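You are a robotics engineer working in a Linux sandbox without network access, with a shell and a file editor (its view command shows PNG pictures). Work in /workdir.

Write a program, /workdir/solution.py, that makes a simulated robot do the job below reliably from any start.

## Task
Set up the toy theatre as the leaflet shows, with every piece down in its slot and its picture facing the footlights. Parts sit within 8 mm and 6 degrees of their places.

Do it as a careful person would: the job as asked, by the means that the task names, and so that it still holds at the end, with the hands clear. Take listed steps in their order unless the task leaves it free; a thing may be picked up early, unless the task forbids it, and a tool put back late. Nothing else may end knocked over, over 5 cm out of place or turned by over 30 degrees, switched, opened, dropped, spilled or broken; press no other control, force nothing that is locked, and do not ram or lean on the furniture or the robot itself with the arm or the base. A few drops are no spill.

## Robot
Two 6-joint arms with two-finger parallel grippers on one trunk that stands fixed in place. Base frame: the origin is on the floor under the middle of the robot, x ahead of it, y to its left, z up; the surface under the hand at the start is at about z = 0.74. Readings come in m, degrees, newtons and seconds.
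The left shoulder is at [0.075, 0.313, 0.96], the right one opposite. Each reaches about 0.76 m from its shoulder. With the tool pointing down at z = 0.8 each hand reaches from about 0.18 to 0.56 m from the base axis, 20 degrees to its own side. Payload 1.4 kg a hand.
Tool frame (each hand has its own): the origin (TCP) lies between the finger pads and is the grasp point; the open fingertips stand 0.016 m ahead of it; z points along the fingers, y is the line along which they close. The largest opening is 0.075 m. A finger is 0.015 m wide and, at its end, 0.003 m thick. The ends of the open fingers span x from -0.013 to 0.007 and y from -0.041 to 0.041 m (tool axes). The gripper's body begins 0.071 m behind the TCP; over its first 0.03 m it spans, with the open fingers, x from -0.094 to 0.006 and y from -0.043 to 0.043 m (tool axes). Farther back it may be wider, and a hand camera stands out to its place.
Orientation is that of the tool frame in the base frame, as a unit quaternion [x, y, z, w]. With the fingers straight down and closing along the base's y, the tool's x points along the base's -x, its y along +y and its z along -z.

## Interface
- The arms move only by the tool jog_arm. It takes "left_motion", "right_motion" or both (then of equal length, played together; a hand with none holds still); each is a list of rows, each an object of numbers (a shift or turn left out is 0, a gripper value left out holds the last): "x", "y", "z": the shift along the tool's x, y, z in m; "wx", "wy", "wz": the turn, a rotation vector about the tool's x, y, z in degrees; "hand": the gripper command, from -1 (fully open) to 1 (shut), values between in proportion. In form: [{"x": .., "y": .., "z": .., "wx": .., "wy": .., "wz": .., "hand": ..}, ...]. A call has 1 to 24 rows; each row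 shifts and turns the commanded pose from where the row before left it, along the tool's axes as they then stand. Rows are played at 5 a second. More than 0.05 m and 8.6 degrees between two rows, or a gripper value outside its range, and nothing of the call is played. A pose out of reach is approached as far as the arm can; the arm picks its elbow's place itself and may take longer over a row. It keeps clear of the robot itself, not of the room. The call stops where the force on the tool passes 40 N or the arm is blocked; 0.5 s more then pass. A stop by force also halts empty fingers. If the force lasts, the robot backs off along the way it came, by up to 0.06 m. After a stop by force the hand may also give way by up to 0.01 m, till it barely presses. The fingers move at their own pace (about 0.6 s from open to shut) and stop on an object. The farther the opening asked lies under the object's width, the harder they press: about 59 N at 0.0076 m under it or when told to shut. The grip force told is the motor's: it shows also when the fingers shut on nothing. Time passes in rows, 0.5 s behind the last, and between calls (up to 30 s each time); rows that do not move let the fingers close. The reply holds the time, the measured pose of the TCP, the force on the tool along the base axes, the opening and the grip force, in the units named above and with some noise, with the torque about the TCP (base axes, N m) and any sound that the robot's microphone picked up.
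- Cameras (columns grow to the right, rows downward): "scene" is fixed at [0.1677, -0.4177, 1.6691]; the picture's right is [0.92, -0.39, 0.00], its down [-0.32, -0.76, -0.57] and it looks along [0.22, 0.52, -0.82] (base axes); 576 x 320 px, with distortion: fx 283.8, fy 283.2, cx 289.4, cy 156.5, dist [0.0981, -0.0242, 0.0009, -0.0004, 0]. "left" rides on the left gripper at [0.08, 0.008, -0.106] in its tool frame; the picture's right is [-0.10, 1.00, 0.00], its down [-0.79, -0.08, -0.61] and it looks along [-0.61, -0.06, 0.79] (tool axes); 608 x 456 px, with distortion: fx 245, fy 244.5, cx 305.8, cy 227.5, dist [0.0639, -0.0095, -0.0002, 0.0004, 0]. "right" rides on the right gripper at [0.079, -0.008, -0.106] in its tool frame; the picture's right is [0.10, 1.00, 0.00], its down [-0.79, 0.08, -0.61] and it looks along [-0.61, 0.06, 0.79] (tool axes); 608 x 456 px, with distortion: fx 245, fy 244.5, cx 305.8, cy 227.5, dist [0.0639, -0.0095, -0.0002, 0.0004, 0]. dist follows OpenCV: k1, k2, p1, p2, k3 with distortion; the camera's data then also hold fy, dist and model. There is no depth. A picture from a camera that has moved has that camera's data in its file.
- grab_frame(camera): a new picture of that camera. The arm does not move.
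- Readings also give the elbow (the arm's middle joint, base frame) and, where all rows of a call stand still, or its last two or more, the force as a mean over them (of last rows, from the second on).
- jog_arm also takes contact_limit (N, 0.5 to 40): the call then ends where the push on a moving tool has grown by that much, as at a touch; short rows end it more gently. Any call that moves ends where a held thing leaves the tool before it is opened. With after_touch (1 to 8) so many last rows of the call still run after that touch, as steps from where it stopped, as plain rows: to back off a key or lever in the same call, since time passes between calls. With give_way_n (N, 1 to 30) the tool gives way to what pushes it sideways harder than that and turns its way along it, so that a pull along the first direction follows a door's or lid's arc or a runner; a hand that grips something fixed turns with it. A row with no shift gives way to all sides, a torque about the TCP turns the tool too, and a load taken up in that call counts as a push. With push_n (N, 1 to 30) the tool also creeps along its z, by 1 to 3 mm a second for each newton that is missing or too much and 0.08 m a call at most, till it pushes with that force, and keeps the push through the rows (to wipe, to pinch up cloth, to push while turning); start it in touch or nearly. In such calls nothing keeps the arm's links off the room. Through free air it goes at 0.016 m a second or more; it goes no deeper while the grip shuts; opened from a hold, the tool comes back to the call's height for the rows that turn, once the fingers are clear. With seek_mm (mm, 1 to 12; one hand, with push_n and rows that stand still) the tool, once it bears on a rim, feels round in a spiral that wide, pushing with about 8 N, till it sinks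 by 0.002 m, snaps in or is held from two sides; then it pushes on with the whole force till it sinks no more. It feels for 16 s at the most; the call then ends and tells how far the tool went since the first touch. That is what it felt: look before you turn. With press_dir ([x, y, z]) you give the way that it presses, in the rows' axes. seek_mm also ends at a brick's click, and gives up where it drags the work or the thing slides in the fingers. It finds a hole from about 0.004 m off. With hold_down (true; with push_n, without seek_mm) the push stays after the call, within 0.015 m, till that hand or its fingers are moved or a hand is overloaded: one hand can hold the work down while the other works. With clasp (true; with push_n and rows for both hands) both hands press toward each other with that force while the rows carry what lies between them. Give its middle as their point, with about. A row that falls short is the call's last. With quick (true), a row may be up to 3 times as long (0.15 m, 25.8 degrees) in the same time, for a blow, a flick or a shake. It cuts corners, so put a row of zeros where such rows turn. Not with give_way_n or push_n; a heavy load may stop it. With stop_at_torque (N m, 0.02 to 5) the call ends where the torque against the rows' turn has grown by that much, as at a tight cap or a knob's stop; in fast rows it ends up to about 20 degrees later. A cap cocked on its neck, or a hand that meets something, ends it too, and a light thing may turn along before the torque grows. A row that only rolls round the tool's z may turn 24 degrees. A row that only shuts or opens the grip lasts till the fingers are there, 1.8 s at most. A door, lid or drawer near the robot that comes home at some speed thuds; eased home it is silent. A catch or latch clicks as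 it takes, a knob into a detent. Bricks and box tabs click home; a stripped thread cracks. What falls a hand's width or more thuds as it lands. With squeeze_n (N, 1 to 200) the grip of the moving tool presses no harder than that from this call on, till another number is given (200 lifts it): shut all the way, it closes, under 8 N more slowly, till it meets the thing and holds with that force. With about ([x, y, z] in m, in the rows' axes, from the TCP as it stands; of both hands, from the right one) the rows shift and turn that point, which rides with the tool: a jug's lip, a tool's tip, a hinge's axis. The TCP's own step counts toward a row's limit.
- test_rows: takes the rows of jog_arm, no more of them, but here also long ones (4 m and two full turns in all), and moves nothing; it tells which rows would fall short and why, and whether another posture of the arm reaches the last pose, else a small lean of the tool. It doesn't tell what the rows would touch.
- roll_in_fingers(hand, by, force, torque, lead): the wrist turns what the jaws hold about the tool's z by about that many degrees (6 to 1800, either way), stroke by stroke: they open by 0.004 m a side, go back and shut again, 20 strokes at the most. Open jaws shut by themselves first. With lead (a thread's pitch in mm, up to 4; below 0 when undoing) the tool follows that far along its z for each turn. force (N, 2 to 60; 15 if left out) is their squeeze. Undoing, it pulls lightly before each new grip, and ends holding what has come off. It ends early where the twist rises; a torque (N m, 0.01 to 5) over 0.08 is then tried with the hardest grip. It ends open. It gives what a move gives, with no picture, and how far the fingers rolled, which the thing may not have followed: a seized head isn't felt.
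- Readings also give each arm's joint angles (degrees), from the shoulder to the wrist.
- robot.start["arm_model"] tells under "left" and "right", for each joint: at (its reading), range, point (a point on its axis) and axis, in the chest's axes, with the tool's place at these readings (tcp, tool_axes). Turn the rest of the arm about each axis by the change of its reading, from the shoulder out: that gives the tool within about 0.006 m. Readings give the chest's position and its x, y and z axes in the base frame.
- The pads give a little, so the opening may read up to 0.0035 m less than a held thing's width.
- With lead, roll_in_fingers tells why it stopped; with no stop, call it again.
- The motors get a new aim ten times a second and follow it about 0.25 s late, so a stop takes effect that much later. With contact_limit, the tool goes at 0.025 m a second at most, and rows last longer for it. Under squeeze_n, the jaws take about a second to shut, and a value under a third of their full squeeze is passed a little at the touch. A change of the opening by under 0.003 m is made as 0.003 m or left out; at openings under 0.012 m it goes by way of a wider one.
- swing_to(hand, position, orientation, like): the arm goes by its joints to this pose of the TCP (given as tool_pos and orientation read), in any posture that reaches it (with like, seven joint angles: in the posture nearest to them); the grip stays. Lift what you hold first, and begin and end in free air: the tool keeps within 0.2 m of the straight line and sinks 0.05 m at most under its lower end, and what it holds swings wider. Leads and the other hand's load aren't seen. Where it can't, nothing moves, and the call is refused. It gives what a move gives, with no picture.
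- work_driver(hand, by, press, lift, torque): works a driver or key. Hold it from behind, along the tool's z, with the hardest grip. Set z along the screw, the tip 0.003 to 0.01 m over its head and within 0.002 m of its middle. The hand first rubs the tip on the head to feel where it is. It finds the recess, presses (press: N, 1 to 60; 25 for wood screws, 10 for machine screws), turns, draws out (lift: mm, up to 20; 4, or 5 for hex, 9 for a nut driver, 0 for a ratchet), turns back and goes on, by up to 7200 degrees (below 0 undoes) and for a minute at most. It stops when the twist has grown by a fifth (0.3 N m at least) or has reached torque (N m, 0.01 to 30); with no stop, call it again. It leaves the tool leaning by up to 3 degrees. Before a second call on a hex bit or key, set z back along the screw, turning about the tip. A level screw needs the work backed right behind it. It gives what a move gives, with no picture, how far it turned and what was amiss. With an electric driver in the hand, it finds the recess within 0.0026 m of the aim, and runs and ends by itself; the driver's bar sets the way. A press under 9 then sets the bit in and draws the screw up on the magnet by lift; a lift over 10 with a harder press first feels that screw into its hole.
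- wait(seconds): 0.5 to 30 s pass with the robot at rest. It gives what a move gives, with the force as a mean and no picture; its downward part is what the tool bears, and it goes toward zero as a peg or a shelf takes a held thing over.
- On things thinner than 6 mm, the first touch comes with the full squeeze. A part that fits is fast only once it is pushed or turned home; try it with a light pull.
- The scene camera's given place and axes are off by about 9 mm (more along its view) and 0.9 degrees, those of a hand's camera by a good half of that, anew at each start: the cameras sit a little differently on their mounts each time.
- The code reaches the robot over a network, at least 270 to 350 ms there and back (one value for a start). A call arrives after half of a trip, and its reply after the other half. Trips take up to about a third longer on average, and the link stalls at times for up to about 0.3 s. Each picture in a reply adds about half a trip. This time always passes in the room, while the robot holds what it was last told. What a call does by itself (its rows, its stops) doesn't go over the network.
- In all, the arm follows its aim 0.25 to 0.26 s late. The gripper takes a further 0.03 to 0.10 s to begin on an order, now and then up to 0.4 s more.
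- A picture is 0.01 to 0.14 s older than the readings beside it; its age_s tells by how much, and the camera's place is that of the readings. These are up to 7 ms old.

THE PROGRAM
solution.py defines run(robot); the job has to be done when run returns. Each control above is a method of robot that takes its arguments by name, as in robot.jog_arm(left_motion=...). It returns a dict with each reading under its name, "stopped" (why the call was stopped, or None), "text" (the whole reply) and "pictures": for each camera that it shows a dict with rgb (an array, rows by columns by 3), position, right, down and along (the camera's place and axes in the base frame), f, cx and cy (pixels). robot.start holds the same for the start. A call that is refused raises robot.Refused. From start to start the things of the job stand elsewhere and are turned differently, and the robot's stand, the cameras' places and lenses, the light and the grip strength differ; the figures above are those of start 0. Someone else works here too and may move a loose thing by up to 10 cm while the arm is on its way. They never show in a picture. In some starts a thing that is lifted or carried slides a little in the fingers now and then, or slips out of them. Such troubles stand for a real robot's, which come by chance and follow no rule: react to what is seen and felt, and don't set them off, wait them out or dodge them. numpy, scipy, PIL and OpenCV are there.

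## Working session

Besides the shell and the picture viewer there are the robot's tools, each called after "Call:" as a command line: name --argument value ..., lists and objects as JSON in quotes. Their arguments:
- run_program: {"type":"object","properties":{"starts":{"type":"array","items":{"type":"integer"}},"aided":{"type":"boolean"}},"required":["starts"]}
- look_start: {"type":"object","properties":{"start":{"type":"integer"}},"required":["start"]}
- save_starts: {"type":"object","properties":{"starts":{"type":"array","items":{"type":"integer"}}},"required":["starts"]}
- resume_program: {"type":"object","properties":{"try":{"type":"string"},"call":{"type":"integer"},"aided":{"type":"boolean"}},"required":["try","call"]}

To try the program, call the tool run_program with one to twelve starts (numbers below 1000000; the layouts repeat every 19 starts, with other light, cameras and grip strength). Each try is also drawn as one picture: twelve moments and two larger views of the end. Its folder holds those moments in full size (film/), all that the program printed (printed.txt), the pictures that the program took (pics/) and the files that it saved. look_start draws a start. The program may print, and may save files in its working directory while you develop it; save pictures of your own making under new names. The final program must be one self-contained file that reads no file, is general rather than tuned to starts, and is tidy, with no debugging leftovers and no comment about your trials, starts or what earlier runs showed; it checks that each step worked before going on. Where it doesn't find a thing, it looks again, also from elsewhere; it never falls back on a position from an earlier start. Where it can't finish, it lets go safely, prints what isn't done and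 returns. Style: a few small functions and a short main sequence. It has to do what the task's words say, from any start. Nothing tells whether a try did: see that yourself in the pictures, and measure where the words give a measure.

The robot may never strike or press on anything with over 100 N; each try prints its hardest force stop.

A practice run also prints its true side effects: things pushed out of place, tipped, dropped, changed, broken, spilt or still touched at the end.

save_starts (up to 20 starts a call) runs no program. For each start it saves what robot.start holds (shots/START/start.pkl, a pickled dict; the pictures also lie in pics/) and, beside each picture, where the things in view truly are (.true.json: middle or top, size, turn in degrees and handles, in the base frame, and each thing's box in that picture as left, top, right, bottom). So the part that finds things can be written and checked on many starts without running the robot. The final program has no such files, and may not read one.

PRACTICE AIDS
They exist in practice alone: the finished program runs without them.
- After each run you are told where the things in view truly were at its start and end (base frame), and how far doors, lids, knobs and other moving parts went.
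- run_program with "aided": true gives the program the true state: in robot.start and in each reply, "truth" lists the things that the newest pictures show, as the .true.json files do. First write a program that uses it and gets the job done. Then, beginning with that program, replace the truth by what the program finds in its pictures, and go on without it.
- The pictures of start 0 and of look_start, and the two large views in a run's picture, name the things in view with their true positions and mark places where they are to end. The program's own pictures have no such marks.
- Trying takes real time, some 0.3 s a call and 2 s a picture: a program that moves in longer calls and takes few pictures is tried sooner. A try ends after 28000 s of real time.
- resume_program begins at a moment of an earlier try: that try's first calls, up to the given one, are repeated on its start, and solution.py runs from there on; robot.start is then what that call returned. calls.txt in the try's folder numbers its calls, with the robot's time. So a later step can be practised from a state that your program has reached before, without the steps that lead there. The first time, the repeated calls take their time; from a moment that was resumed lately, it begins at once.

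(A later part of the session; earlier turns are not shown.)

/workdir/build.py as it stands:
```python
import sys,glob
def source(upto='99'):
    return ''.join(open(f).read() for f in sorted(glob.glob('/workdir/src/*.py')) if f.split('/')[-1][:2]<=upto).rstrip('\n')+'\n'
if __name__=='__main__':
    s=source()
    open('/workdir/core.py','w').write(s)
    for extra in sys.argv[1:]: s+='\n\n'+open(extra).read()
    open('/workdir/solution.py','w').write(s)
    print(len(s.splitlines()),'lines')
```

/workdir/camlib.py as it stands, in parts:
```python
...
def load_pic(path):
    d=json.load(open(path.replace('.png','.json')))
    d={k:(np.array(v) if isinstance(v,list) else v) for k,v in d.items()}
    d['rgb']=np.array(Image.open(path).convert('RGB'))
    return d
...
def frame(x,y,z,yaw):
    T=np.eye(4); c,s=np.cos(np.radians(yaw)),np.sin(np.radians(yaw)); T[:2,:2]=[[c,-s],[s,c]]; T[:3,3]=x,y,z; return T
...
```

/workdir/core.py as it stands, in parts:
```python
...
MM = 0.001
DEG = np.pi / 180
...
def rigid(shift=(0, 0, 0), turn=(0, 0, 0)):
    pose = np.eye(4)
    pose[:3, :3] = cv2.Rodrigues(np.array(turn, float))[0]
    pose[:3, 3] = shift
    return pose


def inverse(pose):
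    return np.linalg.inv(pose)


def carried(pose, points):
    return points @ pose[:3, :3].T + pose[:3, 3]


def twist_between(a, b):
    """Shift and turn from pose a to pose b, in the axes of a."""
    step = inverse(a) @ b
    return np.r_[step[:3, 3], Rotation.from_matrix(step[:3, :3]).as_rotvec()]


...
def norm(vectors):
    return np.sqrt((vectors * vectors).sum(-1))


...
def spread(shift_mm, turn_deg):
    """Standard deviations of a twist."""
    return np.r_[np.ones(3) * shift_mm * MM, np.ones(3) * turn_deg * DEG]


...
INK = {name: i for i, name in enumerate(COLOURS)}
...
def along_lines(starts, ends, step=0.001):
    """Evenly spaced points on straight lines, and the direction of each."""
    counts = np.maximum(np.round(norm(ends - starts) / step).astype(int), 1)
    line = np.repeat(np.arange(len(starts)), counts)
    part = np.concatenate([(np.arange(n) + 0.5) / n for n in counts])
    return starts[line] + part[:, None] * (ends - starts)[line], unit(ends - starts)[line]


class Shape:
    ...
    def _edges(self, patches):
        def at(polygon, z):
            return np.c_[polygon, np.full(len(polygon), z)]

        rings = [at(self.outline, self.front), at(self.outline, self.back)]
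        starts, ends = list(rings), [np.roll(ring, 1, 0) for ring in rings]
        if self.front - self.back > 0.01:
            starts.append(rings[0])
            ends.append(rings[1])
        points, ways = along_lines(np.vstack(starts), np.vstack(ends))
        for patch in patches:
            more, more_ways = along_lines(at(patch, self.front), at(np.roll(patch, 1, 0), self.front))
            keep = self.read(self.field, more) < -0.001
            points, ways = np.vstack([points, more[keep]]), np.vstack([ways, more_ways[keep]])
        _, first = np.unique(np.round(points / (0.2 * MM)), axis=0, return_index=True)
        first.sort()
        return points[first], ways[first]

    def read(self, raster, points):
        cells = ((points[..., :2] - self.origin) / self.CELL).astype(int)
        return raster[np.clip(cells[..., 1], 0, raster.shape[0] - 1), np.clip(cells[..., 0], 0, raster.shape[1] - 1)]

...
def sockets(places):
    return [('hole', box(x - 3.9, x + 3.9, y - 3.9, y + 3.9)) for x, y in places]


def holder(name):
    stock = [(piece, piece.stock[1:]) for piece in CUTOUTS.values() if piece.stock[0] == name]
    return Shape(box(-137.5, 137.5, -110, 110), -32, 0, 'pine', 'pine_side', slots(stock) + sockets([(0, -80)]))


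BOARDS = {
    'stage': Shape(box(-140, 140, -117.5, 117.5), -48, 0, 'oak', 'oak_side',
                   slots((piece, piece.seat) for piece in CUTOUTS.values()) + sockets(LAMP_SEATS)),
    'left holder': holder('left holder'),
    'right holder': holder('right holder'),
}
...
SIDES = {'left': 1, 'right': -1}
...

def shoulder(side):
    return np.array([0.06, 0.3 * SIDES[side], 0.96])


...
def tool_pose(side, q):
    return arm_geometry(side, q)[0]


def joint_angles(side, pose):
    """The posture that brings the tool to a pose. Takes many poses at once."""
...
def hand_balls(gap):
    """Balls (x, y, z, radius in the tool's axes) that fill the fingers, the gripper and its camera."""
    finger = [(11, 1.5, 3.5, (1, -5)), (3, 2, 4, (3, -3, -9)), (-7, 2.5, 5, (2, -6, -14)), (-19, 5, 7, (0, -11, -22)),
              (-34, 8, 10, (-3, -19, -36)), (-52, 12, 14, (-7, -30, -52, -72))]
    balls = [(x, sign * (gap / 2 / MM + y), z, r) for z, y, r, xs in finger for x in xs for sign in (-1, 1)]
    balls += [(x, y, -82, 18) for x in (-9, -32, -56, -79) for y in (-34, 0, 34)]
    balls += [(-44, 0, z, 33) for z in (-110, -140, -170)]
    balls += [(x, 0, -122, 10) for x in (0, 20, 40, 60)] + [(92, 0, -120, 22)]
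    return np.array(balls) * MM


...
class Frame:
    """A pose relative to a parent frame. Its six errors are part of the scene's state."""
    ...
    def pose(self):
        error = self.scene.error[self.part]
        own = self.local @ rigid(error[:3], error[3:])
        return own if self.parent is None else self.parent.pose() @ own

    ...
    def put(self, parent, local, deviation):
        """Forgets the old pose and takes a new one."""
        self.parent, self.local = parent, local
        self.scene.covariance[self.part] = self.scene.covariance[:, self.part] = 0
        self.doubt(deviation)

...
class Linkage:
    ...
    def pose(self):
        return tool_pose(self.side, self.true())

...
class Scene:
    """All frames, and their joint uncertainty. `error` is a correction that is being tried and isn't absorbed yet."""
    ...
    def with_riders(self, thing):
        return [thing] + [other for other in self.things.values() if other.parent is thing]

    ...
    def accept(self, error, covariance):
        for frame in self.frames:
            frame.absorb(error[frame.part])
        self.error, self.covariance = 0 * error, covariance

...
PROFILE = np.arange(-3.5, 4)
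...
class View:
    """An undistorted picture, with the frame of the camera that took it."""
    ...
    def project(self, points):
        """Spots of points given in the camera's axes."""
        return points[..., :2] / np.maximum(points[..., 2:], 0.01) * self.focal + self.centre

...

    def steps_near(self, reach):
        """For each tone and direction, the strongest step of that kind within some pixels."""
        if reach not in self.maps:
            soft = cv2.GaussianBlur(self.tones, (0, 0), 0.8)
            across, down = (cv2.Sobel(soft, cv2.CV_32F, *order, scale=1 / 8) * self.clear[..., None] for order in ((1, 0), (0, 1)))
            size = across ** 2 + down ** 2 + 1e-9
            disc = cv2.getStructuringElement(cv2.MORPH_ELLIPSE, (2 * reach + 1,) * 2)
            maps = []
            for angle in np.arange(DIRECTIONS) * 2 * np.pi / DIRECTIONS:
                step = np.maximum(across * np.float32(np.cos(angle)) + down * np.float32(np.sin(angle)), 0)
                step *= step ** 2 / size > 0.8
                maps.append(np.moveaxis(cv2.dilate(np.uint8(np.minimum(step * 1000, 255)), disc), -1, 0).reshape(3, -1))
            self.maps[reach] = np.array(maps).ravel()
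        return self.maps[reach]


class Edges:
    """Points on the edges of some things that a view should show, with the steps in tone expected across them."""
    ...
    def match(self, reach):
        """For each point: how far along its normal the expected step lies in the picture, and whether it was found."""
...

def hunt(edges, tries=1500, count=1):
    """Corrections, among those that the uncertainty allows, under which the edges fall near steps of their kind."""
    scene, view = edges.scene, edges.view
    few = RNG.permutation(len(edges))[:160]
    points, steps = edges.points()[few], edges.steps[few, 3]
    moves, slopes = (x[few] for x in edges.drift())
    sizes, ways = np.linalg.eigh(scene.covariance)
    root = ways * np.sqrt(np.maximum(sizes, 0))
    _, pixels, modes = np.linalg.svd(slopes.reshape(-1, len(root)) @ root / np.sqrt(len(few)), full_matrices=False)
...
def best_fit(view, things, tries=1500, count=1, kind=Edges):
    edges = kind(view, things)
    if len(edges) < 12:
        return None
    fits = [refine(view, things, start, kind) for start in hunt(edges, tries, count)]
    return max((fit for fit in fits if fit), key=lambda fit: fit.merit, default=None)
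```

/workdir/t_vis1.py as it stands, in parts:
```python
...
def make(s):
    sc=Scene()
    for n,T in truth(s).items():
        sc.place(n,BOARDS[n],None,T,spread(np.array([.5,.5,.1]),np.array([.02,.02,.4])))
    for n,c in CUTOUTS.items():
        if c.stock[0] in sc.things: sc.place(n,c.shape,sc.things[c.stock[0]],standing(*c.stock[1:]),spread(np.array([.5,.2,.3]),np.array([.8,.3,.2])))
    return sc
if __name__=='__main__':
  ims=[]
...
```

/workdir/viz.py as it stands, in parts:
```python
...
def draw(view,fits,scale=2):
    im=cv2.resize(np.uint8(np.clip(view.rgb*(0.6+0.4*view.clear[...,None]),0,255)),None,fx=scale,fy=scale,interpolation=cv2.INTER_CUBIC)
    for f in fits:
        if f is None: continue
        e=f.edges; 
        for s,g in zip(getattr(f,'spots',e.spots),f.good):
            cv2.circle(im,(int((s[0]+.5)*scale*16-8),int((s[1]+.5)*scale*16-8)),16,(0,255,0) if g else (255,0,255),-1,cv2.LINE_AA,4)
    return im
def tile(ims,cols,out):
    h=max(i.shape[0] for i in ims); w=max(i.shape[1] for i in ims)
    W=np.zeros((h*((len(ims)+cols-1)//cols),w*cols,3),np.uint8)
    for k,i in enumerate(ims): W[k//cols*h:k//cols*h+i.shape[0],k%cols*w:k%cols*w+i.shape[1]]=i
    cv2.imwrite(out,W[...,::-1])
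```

View /workdir/tmp/m.png

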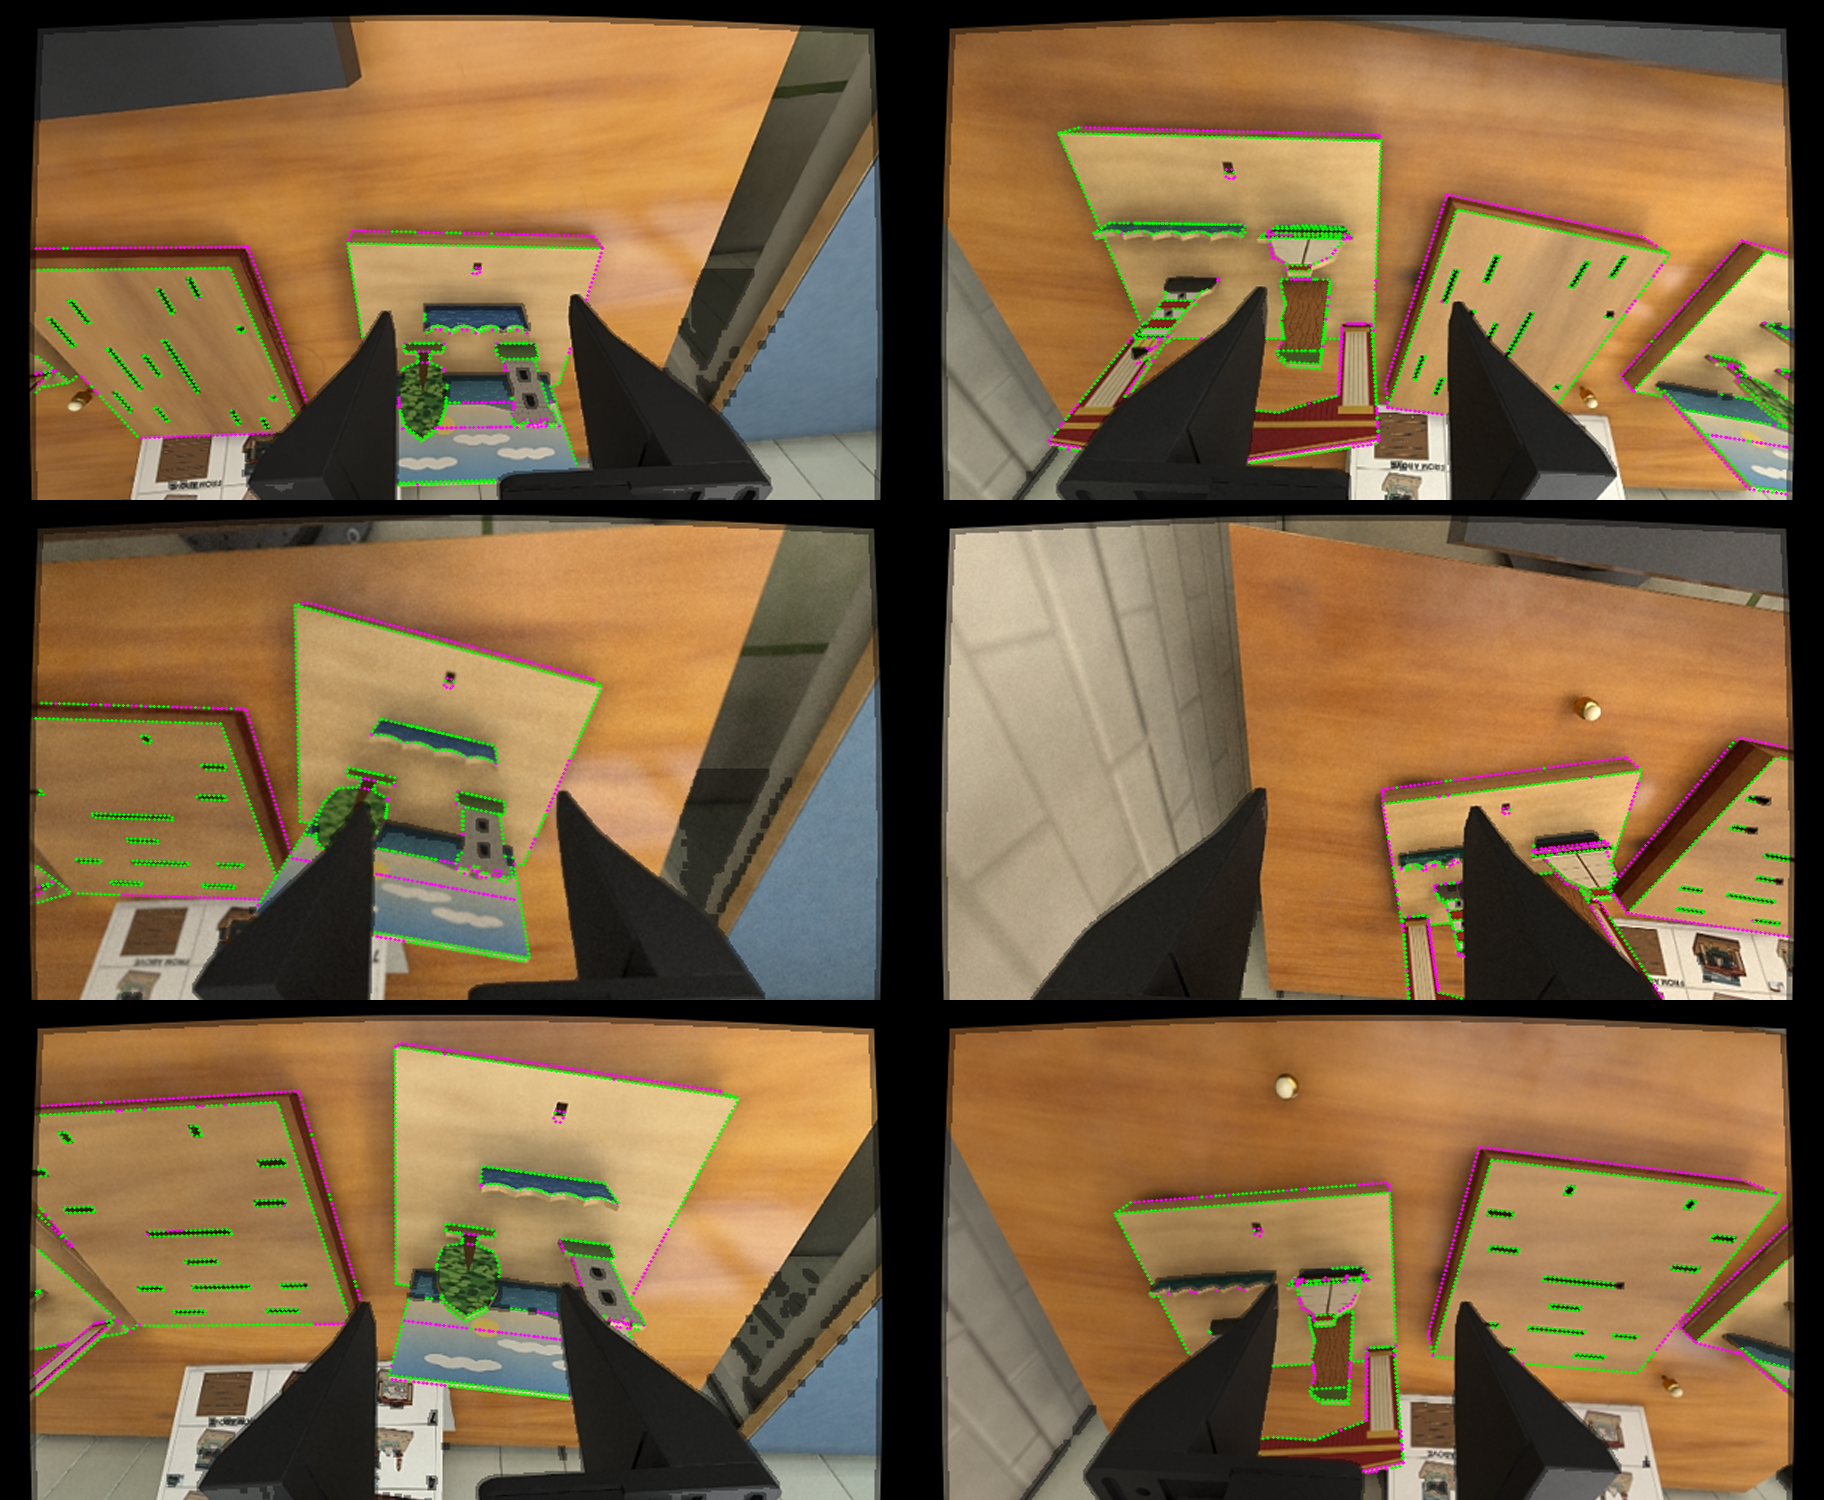

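```bash
cd /workdir && python3 - <<'EOF'
import re
s=open('src/10_things.py').read()
old=s[s.index("        rings = [at(self.outline, self.front)"):s.index("        for patch in patches:\n            more")]
new='''        faces = [self.front] if self.front - self.back > 0.01 else [self.front, self.back]
        points, ways = along_lines(np.vstack([at(self.outline, z) for z in faces]), np.vstack([at(np.roll(self.outline, 1, 0), z) for z in faces]))
'''
s=s.replace(old,new).replace("sockets([(0, -80)])","sockets([(0, -85)])")
open('src/10_things.py','w').write(s)
s=open('src/40_vision.py').read()
s=s.replace('''def hunt(edges''','''class FingerEdges(Edges):
    """The outline of a camera's own open fingers."""

    def inks(self):
        return np.tile(np.where(PROFILE > 0, INK['pine'], INK['finger']), (len(self), 1)), np.ones(len(self), bool)


def hunt(edges''')
open('src/40_vision.py','w').write(s)
EOF
cat > t_fing.py <<'EOF'
import build; open('core.py','w').write(build.source())
from core import *
import pickle,viz
from camlib import camT,load_pic
from scipy.optimize import least_squares
MN={c:np.array([[-.0974*s,-.7868,-.6094,.0795],[.9952,-.077*s,-.0597*s,.0078*s],[0,-.6123,.7906,-.1057],[0,0,0,1]]) for c,s in SIDES.items()}
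for c in MN: MN[c][:3,:3]=Rotation.from_matrix(MN[c][:3,:3]).as_matrix()
W=np.array([[-47,3,-45],[-17,0.3,-2],[-7,0,14],[3,0,16],[6,2,16],[7,6,-12],[7,23,-50],[7,23,-60.5]],float)
def wire(W,gap):
    P=W*MM+[0,gap/2,0]; Q=(P*[1,-1,1])[::-1]
    a,b=np.vstack([P[:-1],Q[:-1]]),np.vstack([P[1:],Q[1:]])
    return a,b
V=[]
for s in range(19):
    r=pickle.load(open(f'shots/{s}/start.pkl','rb'))
    V+=[dict(p=r['pictures'][c],c=c,gap=.075,id=len(V)+i) for i,c in enumerate(SIDES)]
V.append(dict(p=load_pic('runs/005_start13/pics/051_left.png'),c='left',gap=.0221,id=26))
V.append(dict(p=load_pic('runs/005_start13/pics/047_left.png'),c='left',gap=.075,id=26))
for it in range(2):
    ims=[]
    for v in V:
        sc=Scene(); a,b=wire(W,v['gap']); sh=SimpleNamespace(); sh.edge_points,sh.edge_ways=along_lines(a,b,.0007)
        hand=Frame(sc,None,np.eye(4),np.zeros(6),sh); cam=Frame(sc,hand,MN[v['c']],spread(np.array([3,3,8]),.6)); vw=View(v['p'],cam)
        f=best_fit(vw,[hand],kind=FingerEdges,count=2); sc.accept(f.error,f.covariance); e=f.edges; f.spots=vw.project(e.points())
        d,ok=e.match(3); v['obs']=f.spots+d[:,None]*e.normals; v['n']=e.normals; v['ok']=ok; v['vw']=vw
        t=np.clip(((e.own_points[:,None]-a)*(b-a)).sum(2)/((b-a)**2).sum(1),0,1); seg=norm(a+t[...,None]*(b-a)-e.own_points[:,None]).argmin(1)
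        v['seg']=seg; v['t']=t[np.arange(len(seg)),seg]; v['x']=twist_between(MN[v['c']],cam.pose())/spread(1,1); v['share']=f.share
        ims.append(viz.draw(vw,[f],1.5)[230:560])
    print([round(v['share'],2) for v in V])
    def res(x):
        w=x[:W.size].reshape(-1,3); X=x[W.size:].reshape(-1,6); r=[((w-W)/3).ravel(),(X/[3,3,8,.6,.6,.6]).ravel(),10*np.r_[w[2:4,1],w[3,2]-16,w[4,2]-16,w[5,0]-7,w[6,0]-6.5,w[7,0]-6.5]]
        for v in V:
            a,b=wire(w,v['gap']); P=(a[v['seg']]+v['t'][:,None]*(b-a)[v['seg']])[v['ok']]; xx=X[v['id']]*spread(1,1)
            r.append(((v['vw'].project(carried(inverse(MN[v['c']]@rigid(xx[:3],xx[3:])),P))-v['obs'][v['ok']])*v['n'][v['ok']]).sum(1))
        return np.concatenate(r)
    o=least_squares(res,np.r_[W.ravel(),np.ravel([v['x'] for v in V[:38]])],loss='soft_l1',max_nfev=8)
    W=o.x[:W.size].reshape(-1,3); X=o.x[W.size:].reshape(-1,6); print(np.round(W,1).tolist(),np.median(abs(o.fun)))
    for c in (0,1): print(np.round(X[c::2].mean(0),2),np.round(X[c::2].std(0),2))
print(np.round(X[:,2],0))
viz.tile(ims[:6]+ims[-2:],2,'tmp/m.png')
EOF
python3 t_fing.py
```

```text
[np.float64(0.53), np.float64(0.56), np.float64(0.59), np.float64(0.47), np.float64(0.61), np.float64(0.54), np.float64(0.54), np.float64(0.46), np.float64(0.47), np.float64(0.56), np.float64(0.52), np.float64(0.52), np.float64(0.51), np.float64(0.58), np.float64(0.51), np.float64(0.55), np.float64(0.51), np.float64(0.51), np.float64(0.52), np.float64(0.51), np.float64(0.48), np.float64(0.56), np.float64(0.5), np.float64(0.57), np.float64(0.6), np.float64(0.59), np.float64(0.46), np.float64(0.5), np.float64(0.54), np.float64(0.57), np.float64(0.55), np.float64(0.46), np.float64(0.47), np.float64(0.53), np.float64(0.51), np.float64(0.57), np.float64(0.62),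 np.float64(0.46), np.float64(0.57), np.float64(0.61)]
[[-49.4, 1.6, -43.4], [-18.5, 0.3, -1.1], [-5.8, 0.2, 13.7], [3.2, 0.6, 16.0], [5.9, 2.7, 16.0], [6.8, 7.3, -12.8], [7.4, 22.8, -50.9], [8.1, 23.0, -60.5]] 0.18050231734866218
[-0.31  0.26 -0.54 -0.57 -0.06 -0.09] [2.73 2.67 6.78 0.27 0.22 0.28]
[ 0.02 -0.2  -1.13 -0.55  0.07 -0.06] [2.25 3.7  6.39 0.27 0.22 0.31]
[np.float64(0.75), np.float64(0.76), np.float64(0.8), np.float64(0.79), np.float64(0.87), np.float64(0.89), np.float64(0.82), np.float64(0.68), np.float64(0.66), np.float64(0.72), np.float64(0.81), np.float64(0.82), np.float64(0.75), np.float64(0.85), np.float64(0.85), np.float64(0.78), np.float64(0.84), np.float64(0.68), np.float64(0.69), np.float64(0.8), np.float64(0.79), np.float64(0.71), np.float64(0.79), np.float64(0.87), np.float64(0.87), np.float64(0.82), np.float64(0.82), np.float64(0.78), np.float64(0.75), np.float64(0.84), np.float64(0.88), np.float64(0.72), np.float64(0.8), np.float64(0.8), np.float64(0.71), np.float64(0.86), np.float64(0.9), np.float64(0.62), np.float64(0.79), np.float64(0.9)]
[[-53.9, 2.5, -41.0], [-16.9, 0.1, 0.6], [-4.1, 0.0, 14.9], [5.1, 0.3, 16.0], [7.2, 2.4, 16.0], [6.7, 7.9, -11.3], [6.5, 23.8, -49.3], [10.1, 25.6, -113.2]] 0.11388138754299748
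[ 0.98  0.42  0.22  0.07 -0.58 -0.04] [3.04 2.66 7.04 0.28 0.21 0.24]
[-1.58 -0.02 -0.28  0.1   0.7  -0.16] [2.61 3.89 6.62 0.3  0.22 0.29]
[-12.  -6.  -3.   5. -10.  -2.   2.   1.  -2.   6.  -1.   8.  -3.  -9.
  19.  -5.   1. -14.   3.  -2.  -1.   9.  -3.  11.  -6.  -2.  12.   8.
   0.  -0.   7.   2.   6.  -3.   2.  -8.  -7.  -5.]
```

```bash
cd /workdir && sed -i 's/^W=np.array.*/W=np.array([[-47,2,-41],[-17,0.2,0],[-5,0,14],[4,0.5,16],[6.5,2.5,16],[6.8,7.5,-12],[7,23,-50],[7,23,-60]],float)/; s/10\*np.r_\[w\[2:4,1\],w\[3,2\]-16,w\[4,2\]-16,w\[5,0\]-7,w\[6,0\]-6.5,w\[7,0\]-6.5\]/3*np.r_[w[2,1],w[3,2]-16,w[4,2]-16,w[5,0]-7,w[6,0]-6.5,w[7,0]-6.5,10*(w[7,2]+60),10*(w[0,2]+41),20*X[0::2,3:].mean(0),20*X[1::2,3:].mean(0)]/; s/print(\[round(v\[.share.\],2) for v in V\])/print(np.round([v["share"] for v in V],2))/' t_fing.py && python3 t_fing.py
```

```text
[0.73 0.74 0.75 0.71 0.79 0.83 0.72 0.62 0.64 0.66 0.69 0.72 0.71 0.77
 0.76 0.72 0.77 0.56 0.65 0.73 0.76 0.64 0.7  0.76 0.78 0.74 0.74 0.69
 0.68 0.76 0.79 0.69 0.72 0.76 0.67 0.8  0.78 0.59 0.77 0.8 ]
[[-49.8, 1.7, -41.0], [-17.6, 0.5, 0.5], [-4.5, 0.2, 14.1], [4.7, 0.6, 16.0], [6.9, 2.7, 15.8], [7.2, 7.7, -12.7], [8.0, 22.7, -51.0], [7.3, 23.6, -60.0]] 0.10899276232380872
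[-0.39  0.69 -0.79 -0.03 -0.05 -0.09] [2.77 2.62 7.02 0.25 0.22 0.24]
[ 0.16  0.26 -1.31  0.01  0.05 -0.02] [2.35 3.8  6.54 0.29 0.18 0.28]
[0.75 0.82 0.81 0.78 0.87 0.91 0.82 0.69 0.66 0.75 0.81 0.82 0.75 0.85
 0.85 0.77 0.85 0.69 0.72 0.83 0.79 0.71 0.79 0.87 0.87 0.82 0.83 0.77
 0.75 0.85 0.89 0.73 0.8  0.8  0.72 0.87 0.89 0.64 0.79 0.92]
[[-55.3, 2.6, -41.0], [-18.4, 0.4, 1.4], [-5.3, 0.3, 15.6], [4.5, 0.5, 16.0], [6.1, 2.7, 16.1], [5.9, 7.9, -11.5], [6.7, 23.1, -50.4], [11.1, 20.2, -60.0]] 0.10135718783578623
[-0.16  1.03  0.51  0.01 -0.09 -0.11] [2.78 2.58 7.02 0.31 0.29 0.25]
[-0.05  0.68 -0.14  0.06  0.09 -0.01] [2.4  3.86 6.62 0.35 0.21 0.28]
[-12.  -6.  -3.   5.  -9.  -1.   3.   1.  -2.   6.  -1.   8.  -2.  -9.
  19.  -4.   2. -13.   3.  -2.  -1.   9.  -3.  12.  -6.  -2.  12.   8.
   0.   0.   7.   2.   6.  -3.   2.  -8.  -6.  -4.]
```

View /workdir/tmp/m.png

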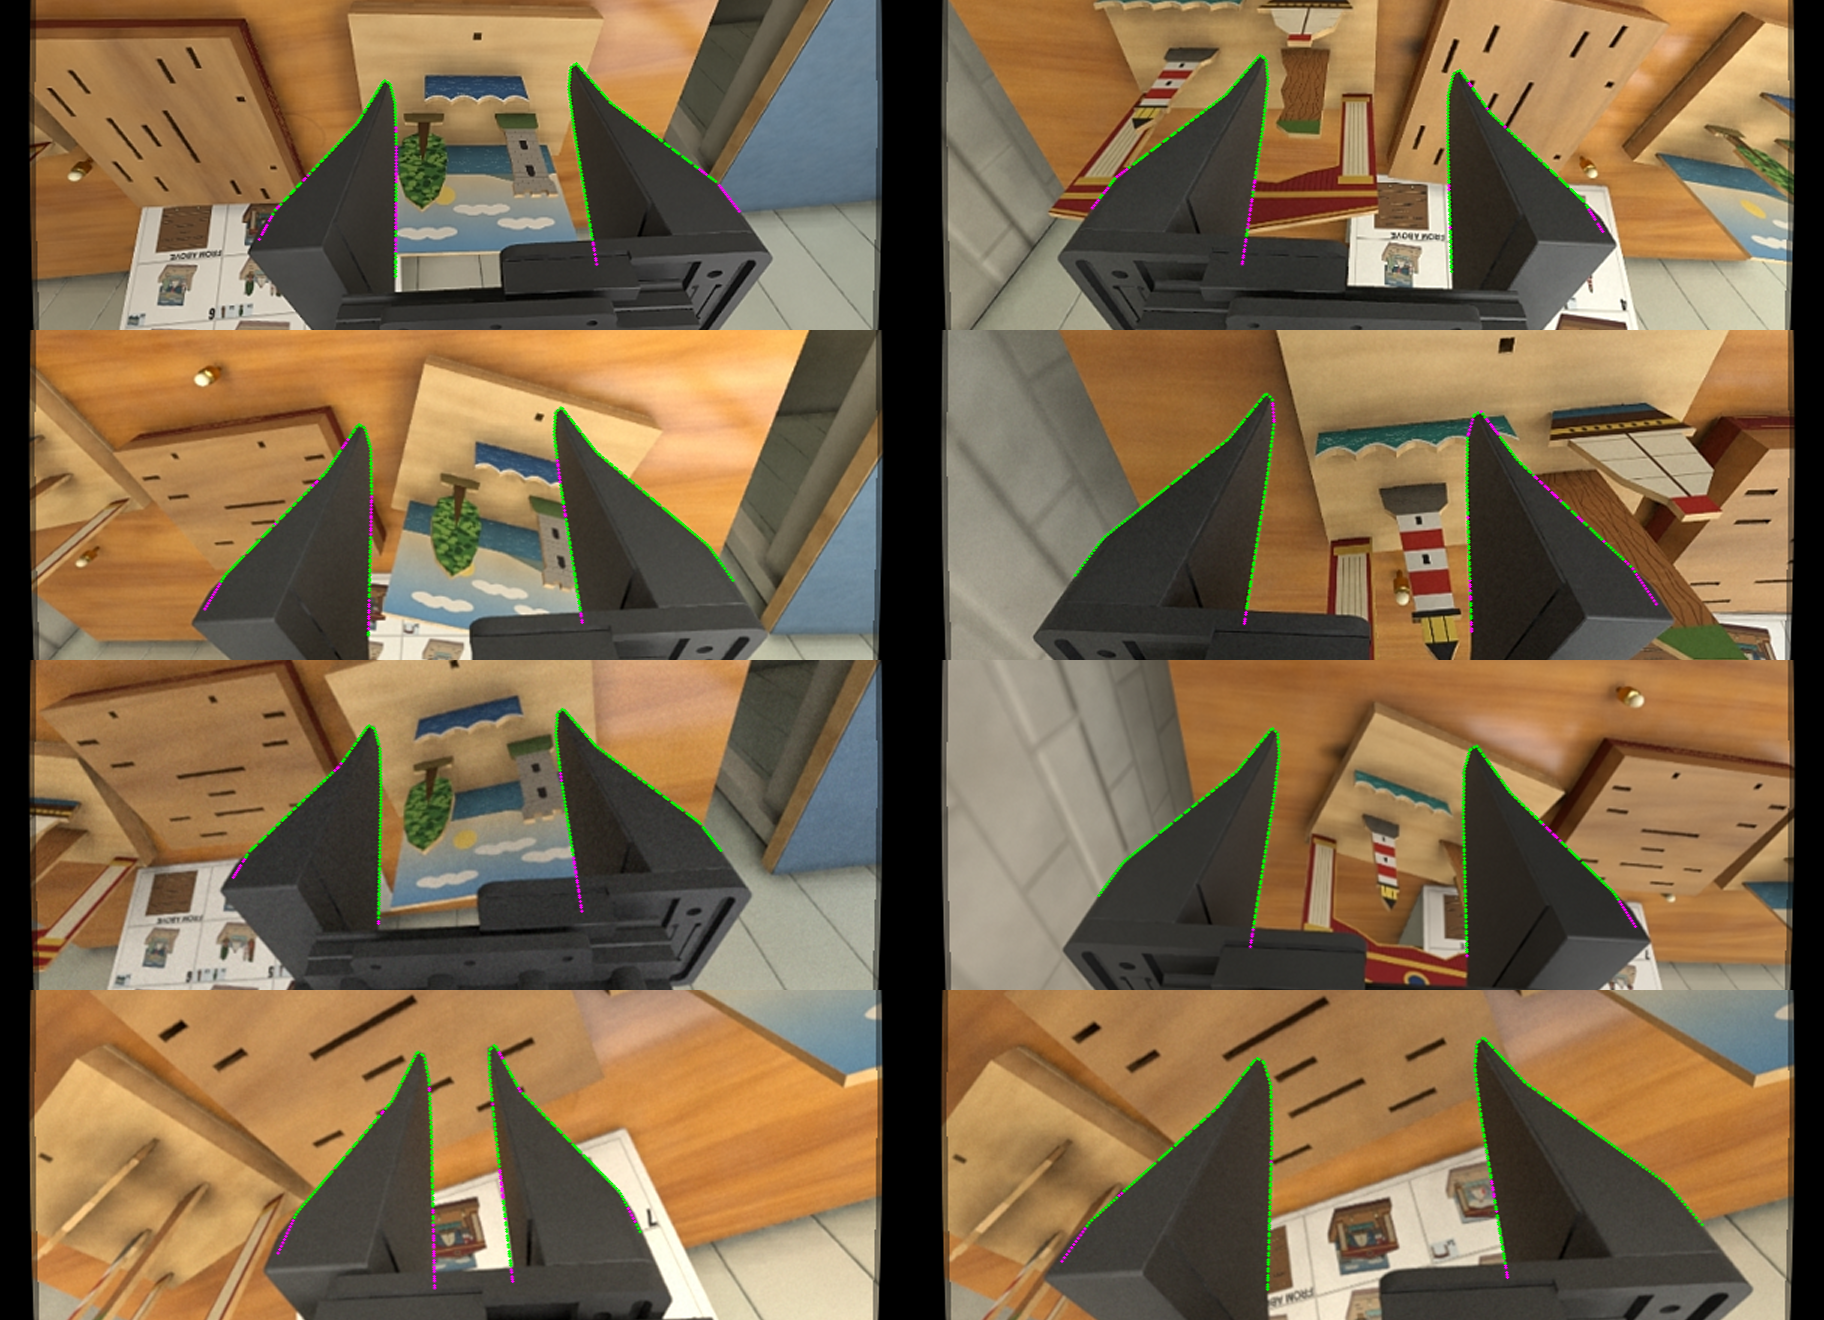

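```bash
cd /workdir && python3 - <<'EOF'
s=open('src/20_arm.py').read()
old=s[s.index("    finger = [(11,"):s.index("    balls = [(x, sign")]
new='''    finger = [(12, 1.5, 3.5, (3, -3, -8)), (4, 2, 4, (3, -4, -12)), (-6, 3, 5, (2, -9, -20)), (-18, 5, 7, (0, -14, -28)),
              (-33, 8, 9.5, (-2, -21, -40)), (-52, 12, 13, (-6, -26, -46, -66))]
'''
s=s.replace(old,new)
s=s.replace('''def shoulder(side):''','''def camera_mount(side):
    sign = SIDES[side]
    return rigid((0.0795, 0.0078 * sign, -0.1057), (0, -37.75 * DEG, 0)) @ rigid(turn=(0, 0, 90 * DEG)) if 0 else \\
        rigid((0.0795, 0.0078 * sign, -0.1057), (0, 0, (90 + 5.59 * sign) * DEG)) @ rigid(turn=(-37.76 * DEG, 0, 0))


def finger_outlines(gap):
    """The two fingers as their own camera sees them, from the inner root round the tip to the outer root."""
    one = np.array([(-46, 2, -30.4), (-18.4, 0.4, 1.4), (-5.3, 0.3, 15.6), (4.5, 0.5, 16), (6.1, 2.7, 16.1), (5.9, 7.9, -11.5), (6.7, 23.1, -50.4)])
    one = one * MM + [0, gap / 2, 0]
    return one, (one * [1, -1, 1])[::-1]


def shoulder(side):''')
s=s.replace('''rigid((0.0795, 0.0078 * sign, -0.1057), (0, -37.75 * DEG, 0)) @ rigid(turn=(0, 0, 90 * DEG)) if 0 else \\
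        ''','')
s+='''
def read_posture(side, reading):
    sign, angles = SIDES[side], np.array(reading[side + '_joint angles'])
    pose = tool_pose(side, np.array([-sign * angles[0], angles[1], angles[3], angles[4], sign * (angles[5] - 90), -sign * angles[6]]) * DEG)
    pose[:3, 3] = reading[side + '_tool_pos']
    return joint_angles(side, pose)


def camera_pose(picture):
    return rigid(picture['position'], Rotation.from_matrix(np.c_[picture['right'], picture['down'], picture['along']]).as_rotvec())

'''
open('src/20_arm.py','w').write(s)
s=open('src/40_vision.py').read()
s=s.replace('''    def steps_near(''','''    def cover_fingers(self, gap):
        """Leaves out the camera's own fingers and gripper."""
        back = inverse(self.frame.local)
        roots = np.array([(-0.09, gap / 2, -0.072), (0.007, gap / 2 + 0.026, -0.06), (0.007, gap / 2 + 0.026, -0.072)])
        body = np.array([(x, y, z) for x in (-0.09, 0.007) for y in (-0.066, 0.066) for z in (-0.06, -0.1)])
        one, other = finger_outlines(gap)
        for part in (np.vstack([one, roots]), np.vstack([other, roots * [1, -1, 1]]), body):
            hull = cv2.convexHull(np.int32(self.project(carried(back, part))))
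            cv2.fillPoly(self.clear, [hull], 0)
            cv2.polylines(self.clear, [hull], True, 0, 9)

    def steps_near(''')
open('src/40_vision.py','w').write(s)
EOF
cat > dev_an.py <<'EOF'
import build; open('core.py','w').write(build.source())
from core import *
import pickle,json,time,sys,viz
from t_vis1 import truth,make
np.set_printoptions(linewidth=200,suppress=True,precision=2)
def mount_of(p,c,gap=.075):
    sc=Scene(); sh=SimpleNamespace(); o=finger_outlines(gap)
    sh.edge_points,sh.edge_ways=along_lines(np.vstack([x[:-1] for x in o]),np.vstack([x[1:] for x in o]),.0007)
    hand=Frame(sc,None,np.eye(4),np.zeros(6),sh); cam=Frame(sc,hand,camera_mount(c),spread(np.array([3,3,8]),.3))
    f=best_fit(View(p,cam),[hand],kind=FingerEdges,count=2); sc.accept(f.error,f.covariance); return cam.local
def locate(sc,p,c,M,gap,T0=None,dev=spread(12,2.5),cam=None):
    T0=camera_pose(p)@inverse(camera_mount(c)) if T0 is None else T0
    if cam is None: hand=Frame(sc,None,T0,dev); cam=Frame(sc,hand,M,np.zeros(6))
    else: cam.parent.put(None,T0,dev); cam.local=M
    v=View(p,cam); v.cover_fingers(gap); fits=[]; n=0
    for g in sorted([sc.with_riders(sc.things[n]) for n in BOARDS if n in sc.things],key=lambda g:-len(Edges(v,g))):
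        f=best_fit(v,g,count=2)
        if f:
            if f.share>.55 and (n or f.good.sum()>60): sc.accept(f.error,f.covariance); n+=f.good.sum()
            else: sc.error=f.error
            f.spots=v.project(f.edges.points()); sc.error=0*sc.error; fits.append(f)
    return cam,v,fits,n
if __name__=='__main__':
    for c in SIDES:
        D=[]
        for s in range(19):
            r=pickle.load(open(f'shots/{s}/start.pkl','rb')); p=r['pictures'][c]
            cam,v,fits,n=locate(make(s),p,c,mount_of(p,c),.075)
            q=joint_angles(c,camera_pose(p)@inverse(camera_mount(c))); d=(joint_angles(c,cam.parent.pose())-q)/DEG
            print(c,s,n,[round(f.share,2) for f in fits],d,(q-read_posture(c,r))/DEG if s<3 else ''); D.append(d)
        print(np.mean(D,0),np.std(D,0))
EOF
python3 dev_an.py 2>&1 | sed 's/np.float64//g'
```

```text
left 0 681 [(0.81), (0.89), (0.74)] [ 2.13 -2.41  1.53 -3.13 -0.28  1.53] [-0.03  0.06 -0.02  0.06 -0.04 -0.08]
left 1 613 [(0.79), (0.99), (0.63)] [-2.89  3.79 -3.44  4.82 -1.16 -0.63] [ 0.02 -0.16  0.17 -0.05  0.04 -0.03]
left 2 827 [(0.81), (0.98), (0.75)] [-0.34 -0.09  0.01  0.05 -0.85  5.17] [-0.13  0.14 -0.12  0.09  0.06 -0.13]
left 3 921 [(0.81), (0.71), (0.83)] [ 0.95  0.9  -0.42  1.39  0.18 -3.43] 
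left 4 826 [(0.85), (0.89), (0.77)] [-0.75  1.81 -1.77  2.1  -0.59 -3.54] 
left 5 884 [(0.84), (0.99)] [-1.1  -0.61  0.56 -0.71  1.91  0.6 ] 
left 6 959 [(0.83), (0.93), (0.58)] [ 1.84 -3.68  3.24 -3.82 -2.48 -3.35] 
left 7 679 [(0.82), (0.94), (0.86)] [ 0.99 -1.58  1.54 -1.63 -1.48 -0.53] 
left 8 1284 [(0.81), (0.8), (0.83)] [ 1.28  0.69 -0.41  1.18  0.22 -2.65] 
left 9 791 [(0.83), (0.98), (0.74)] [-0.37  1.96 -1.81  1.81 -1.   -1.13] 
left 10 617 [(0.73), (0.97), (0.6)] [ 1.91 -3.14  2.65 -4.26  1.19  3.14] 
left 11 856 [(0.75), (0.99), (0.76)] [-1.14  1.96 -1.59  1.72  2.2  -0.03] 
left 12 1306 [(0.78), (0.78), (0.94)] [ 1.93  3.34 -3.41  3.76 -1.03 -0.02] 
left 13 905 [(0.81), (0.89)] [ 0.54  2.96 -2.76  2.69 -0.88 -2.45] 
left 14 649 [(0.81), (0.97), (0.89)] [ 0.19 -0.26  0.09 -0.25  0.68  0.34] 
left 15 1355 [(0.78), (0.85), (0.9)] [ 0.23 -0.41  0.5  -0.76 -1.51  3.09] 
left 16 776 [(0.85), (0.91)] [ 2.04 -4.48  4.09 -5.23 -1.04  5.53] 
left 17 644 [(0.76), (0.98), (0.92)] [ 0.01 -1.08  0.97 -1.01  0.93  0.58] 
left 18 1461 [(0.76), (0.81), (0.86)] [ 0.51  2.06 -1.95  2.06  1.07  1.97] 
[ 0.42  0.09 -0.13  0.04 -0.21  0.22] [1.3  2.34 2.11 2.69 1.23 2.65]
right 0 1157 [(0.83), (0.74), (0.92)] [ 0.35 -0.47  0.88 -0.92  0.62 -0.13] [-0.09  0.03  0.08 -0.05 -0.01 -0.11]
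right 1 775 [(0.77), (0.86)] [-1.51  0.93 -0.76  0.74  2.36  1.38] [-0.05  0.06 -0.01  0.01  0.05 -0.05]
right 2 561 [(0.79), (0.98), (0.9)] [ 1.88  2.21 -1.56  2.98  0.85 -0.28] [ 0.03  0.09  0.03 -0.02 -0.04  0.11]
right 3 506 [(0.74), (0.81)] [ 0.54  1.57 -1.11  1.32  0.92  3.04] 
right 4 483 [(0.69), (0.82)] [-0.1  -0.31  0.87 -0.65  0.88 -1.63] 
right 5 1453 [(0.86), (0.86), (0.82)] [ 1.88 -3.98  3.73 -5.05  0.98 -0.63] 
right 6 887 [(0.79), (0.97), (0.74)] [ 0.71 -2.04  1.86 -2.08 -0.22 -1.28] 
right 7 1060 [(0.89), (0.78), (0.91)] [-1.55  5.78 -5.27  6.15  0.42  0.87] 
right 8 613 [(0.73), (0.88)] [-1.55 -1.25  0.53 -1.19  1.46  0.7 ] 
right 9 538 [(0.82), (0.94)] [ 0.51 -0.5   0.71  0.04  0.05 -3.07] 
right 10 463 [(0.74), (1.0)] [ 1.03  1.62 -0.96  1.74 -0.52 -0.24] 
right 11 967 [(0.87), (0.79), (0.9)] [-1.34  2.27 -1.75  2.5   0.16  3.17] 
right 12 407 [(0.78), (1.0)] [ 0.74  2.53 -2.19  2.71  2.19 -0.88] 
right 13 1103 [(0.81), (0.74), (0.76)] [-1.19  2.46 -2.47  2.84  1.24 -1.35] 
right 14 550 [(0.79), (0.99)] [ 1.08 -0.08  0.83 -0.26 -0.72 -3.35] 
right 15 966 [(0.86), (0.98), (0.81)] [-1.1   2.15 -1.86  2.82 -1.04 -0.91] 
right 16 1160 [(0.8), (0.9), (0.81)] [-0.5   1.92 -1.81  2.09  0.74 -4.11] 
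right 17 403 [(1.0), (0.87)] [ 1.29  1.6  -1.15  1.7   0.17  0.49] 
right 18 485 [(0.72), (1.0)] [ 1.8  -0.02  0.61 -0.24 -3.1   0.39] 
[ 0.16  0.86 -0.57  0.91  0.39 -0.41] [1.2  2.06 1.91 2.36 1.19 1.85]
```

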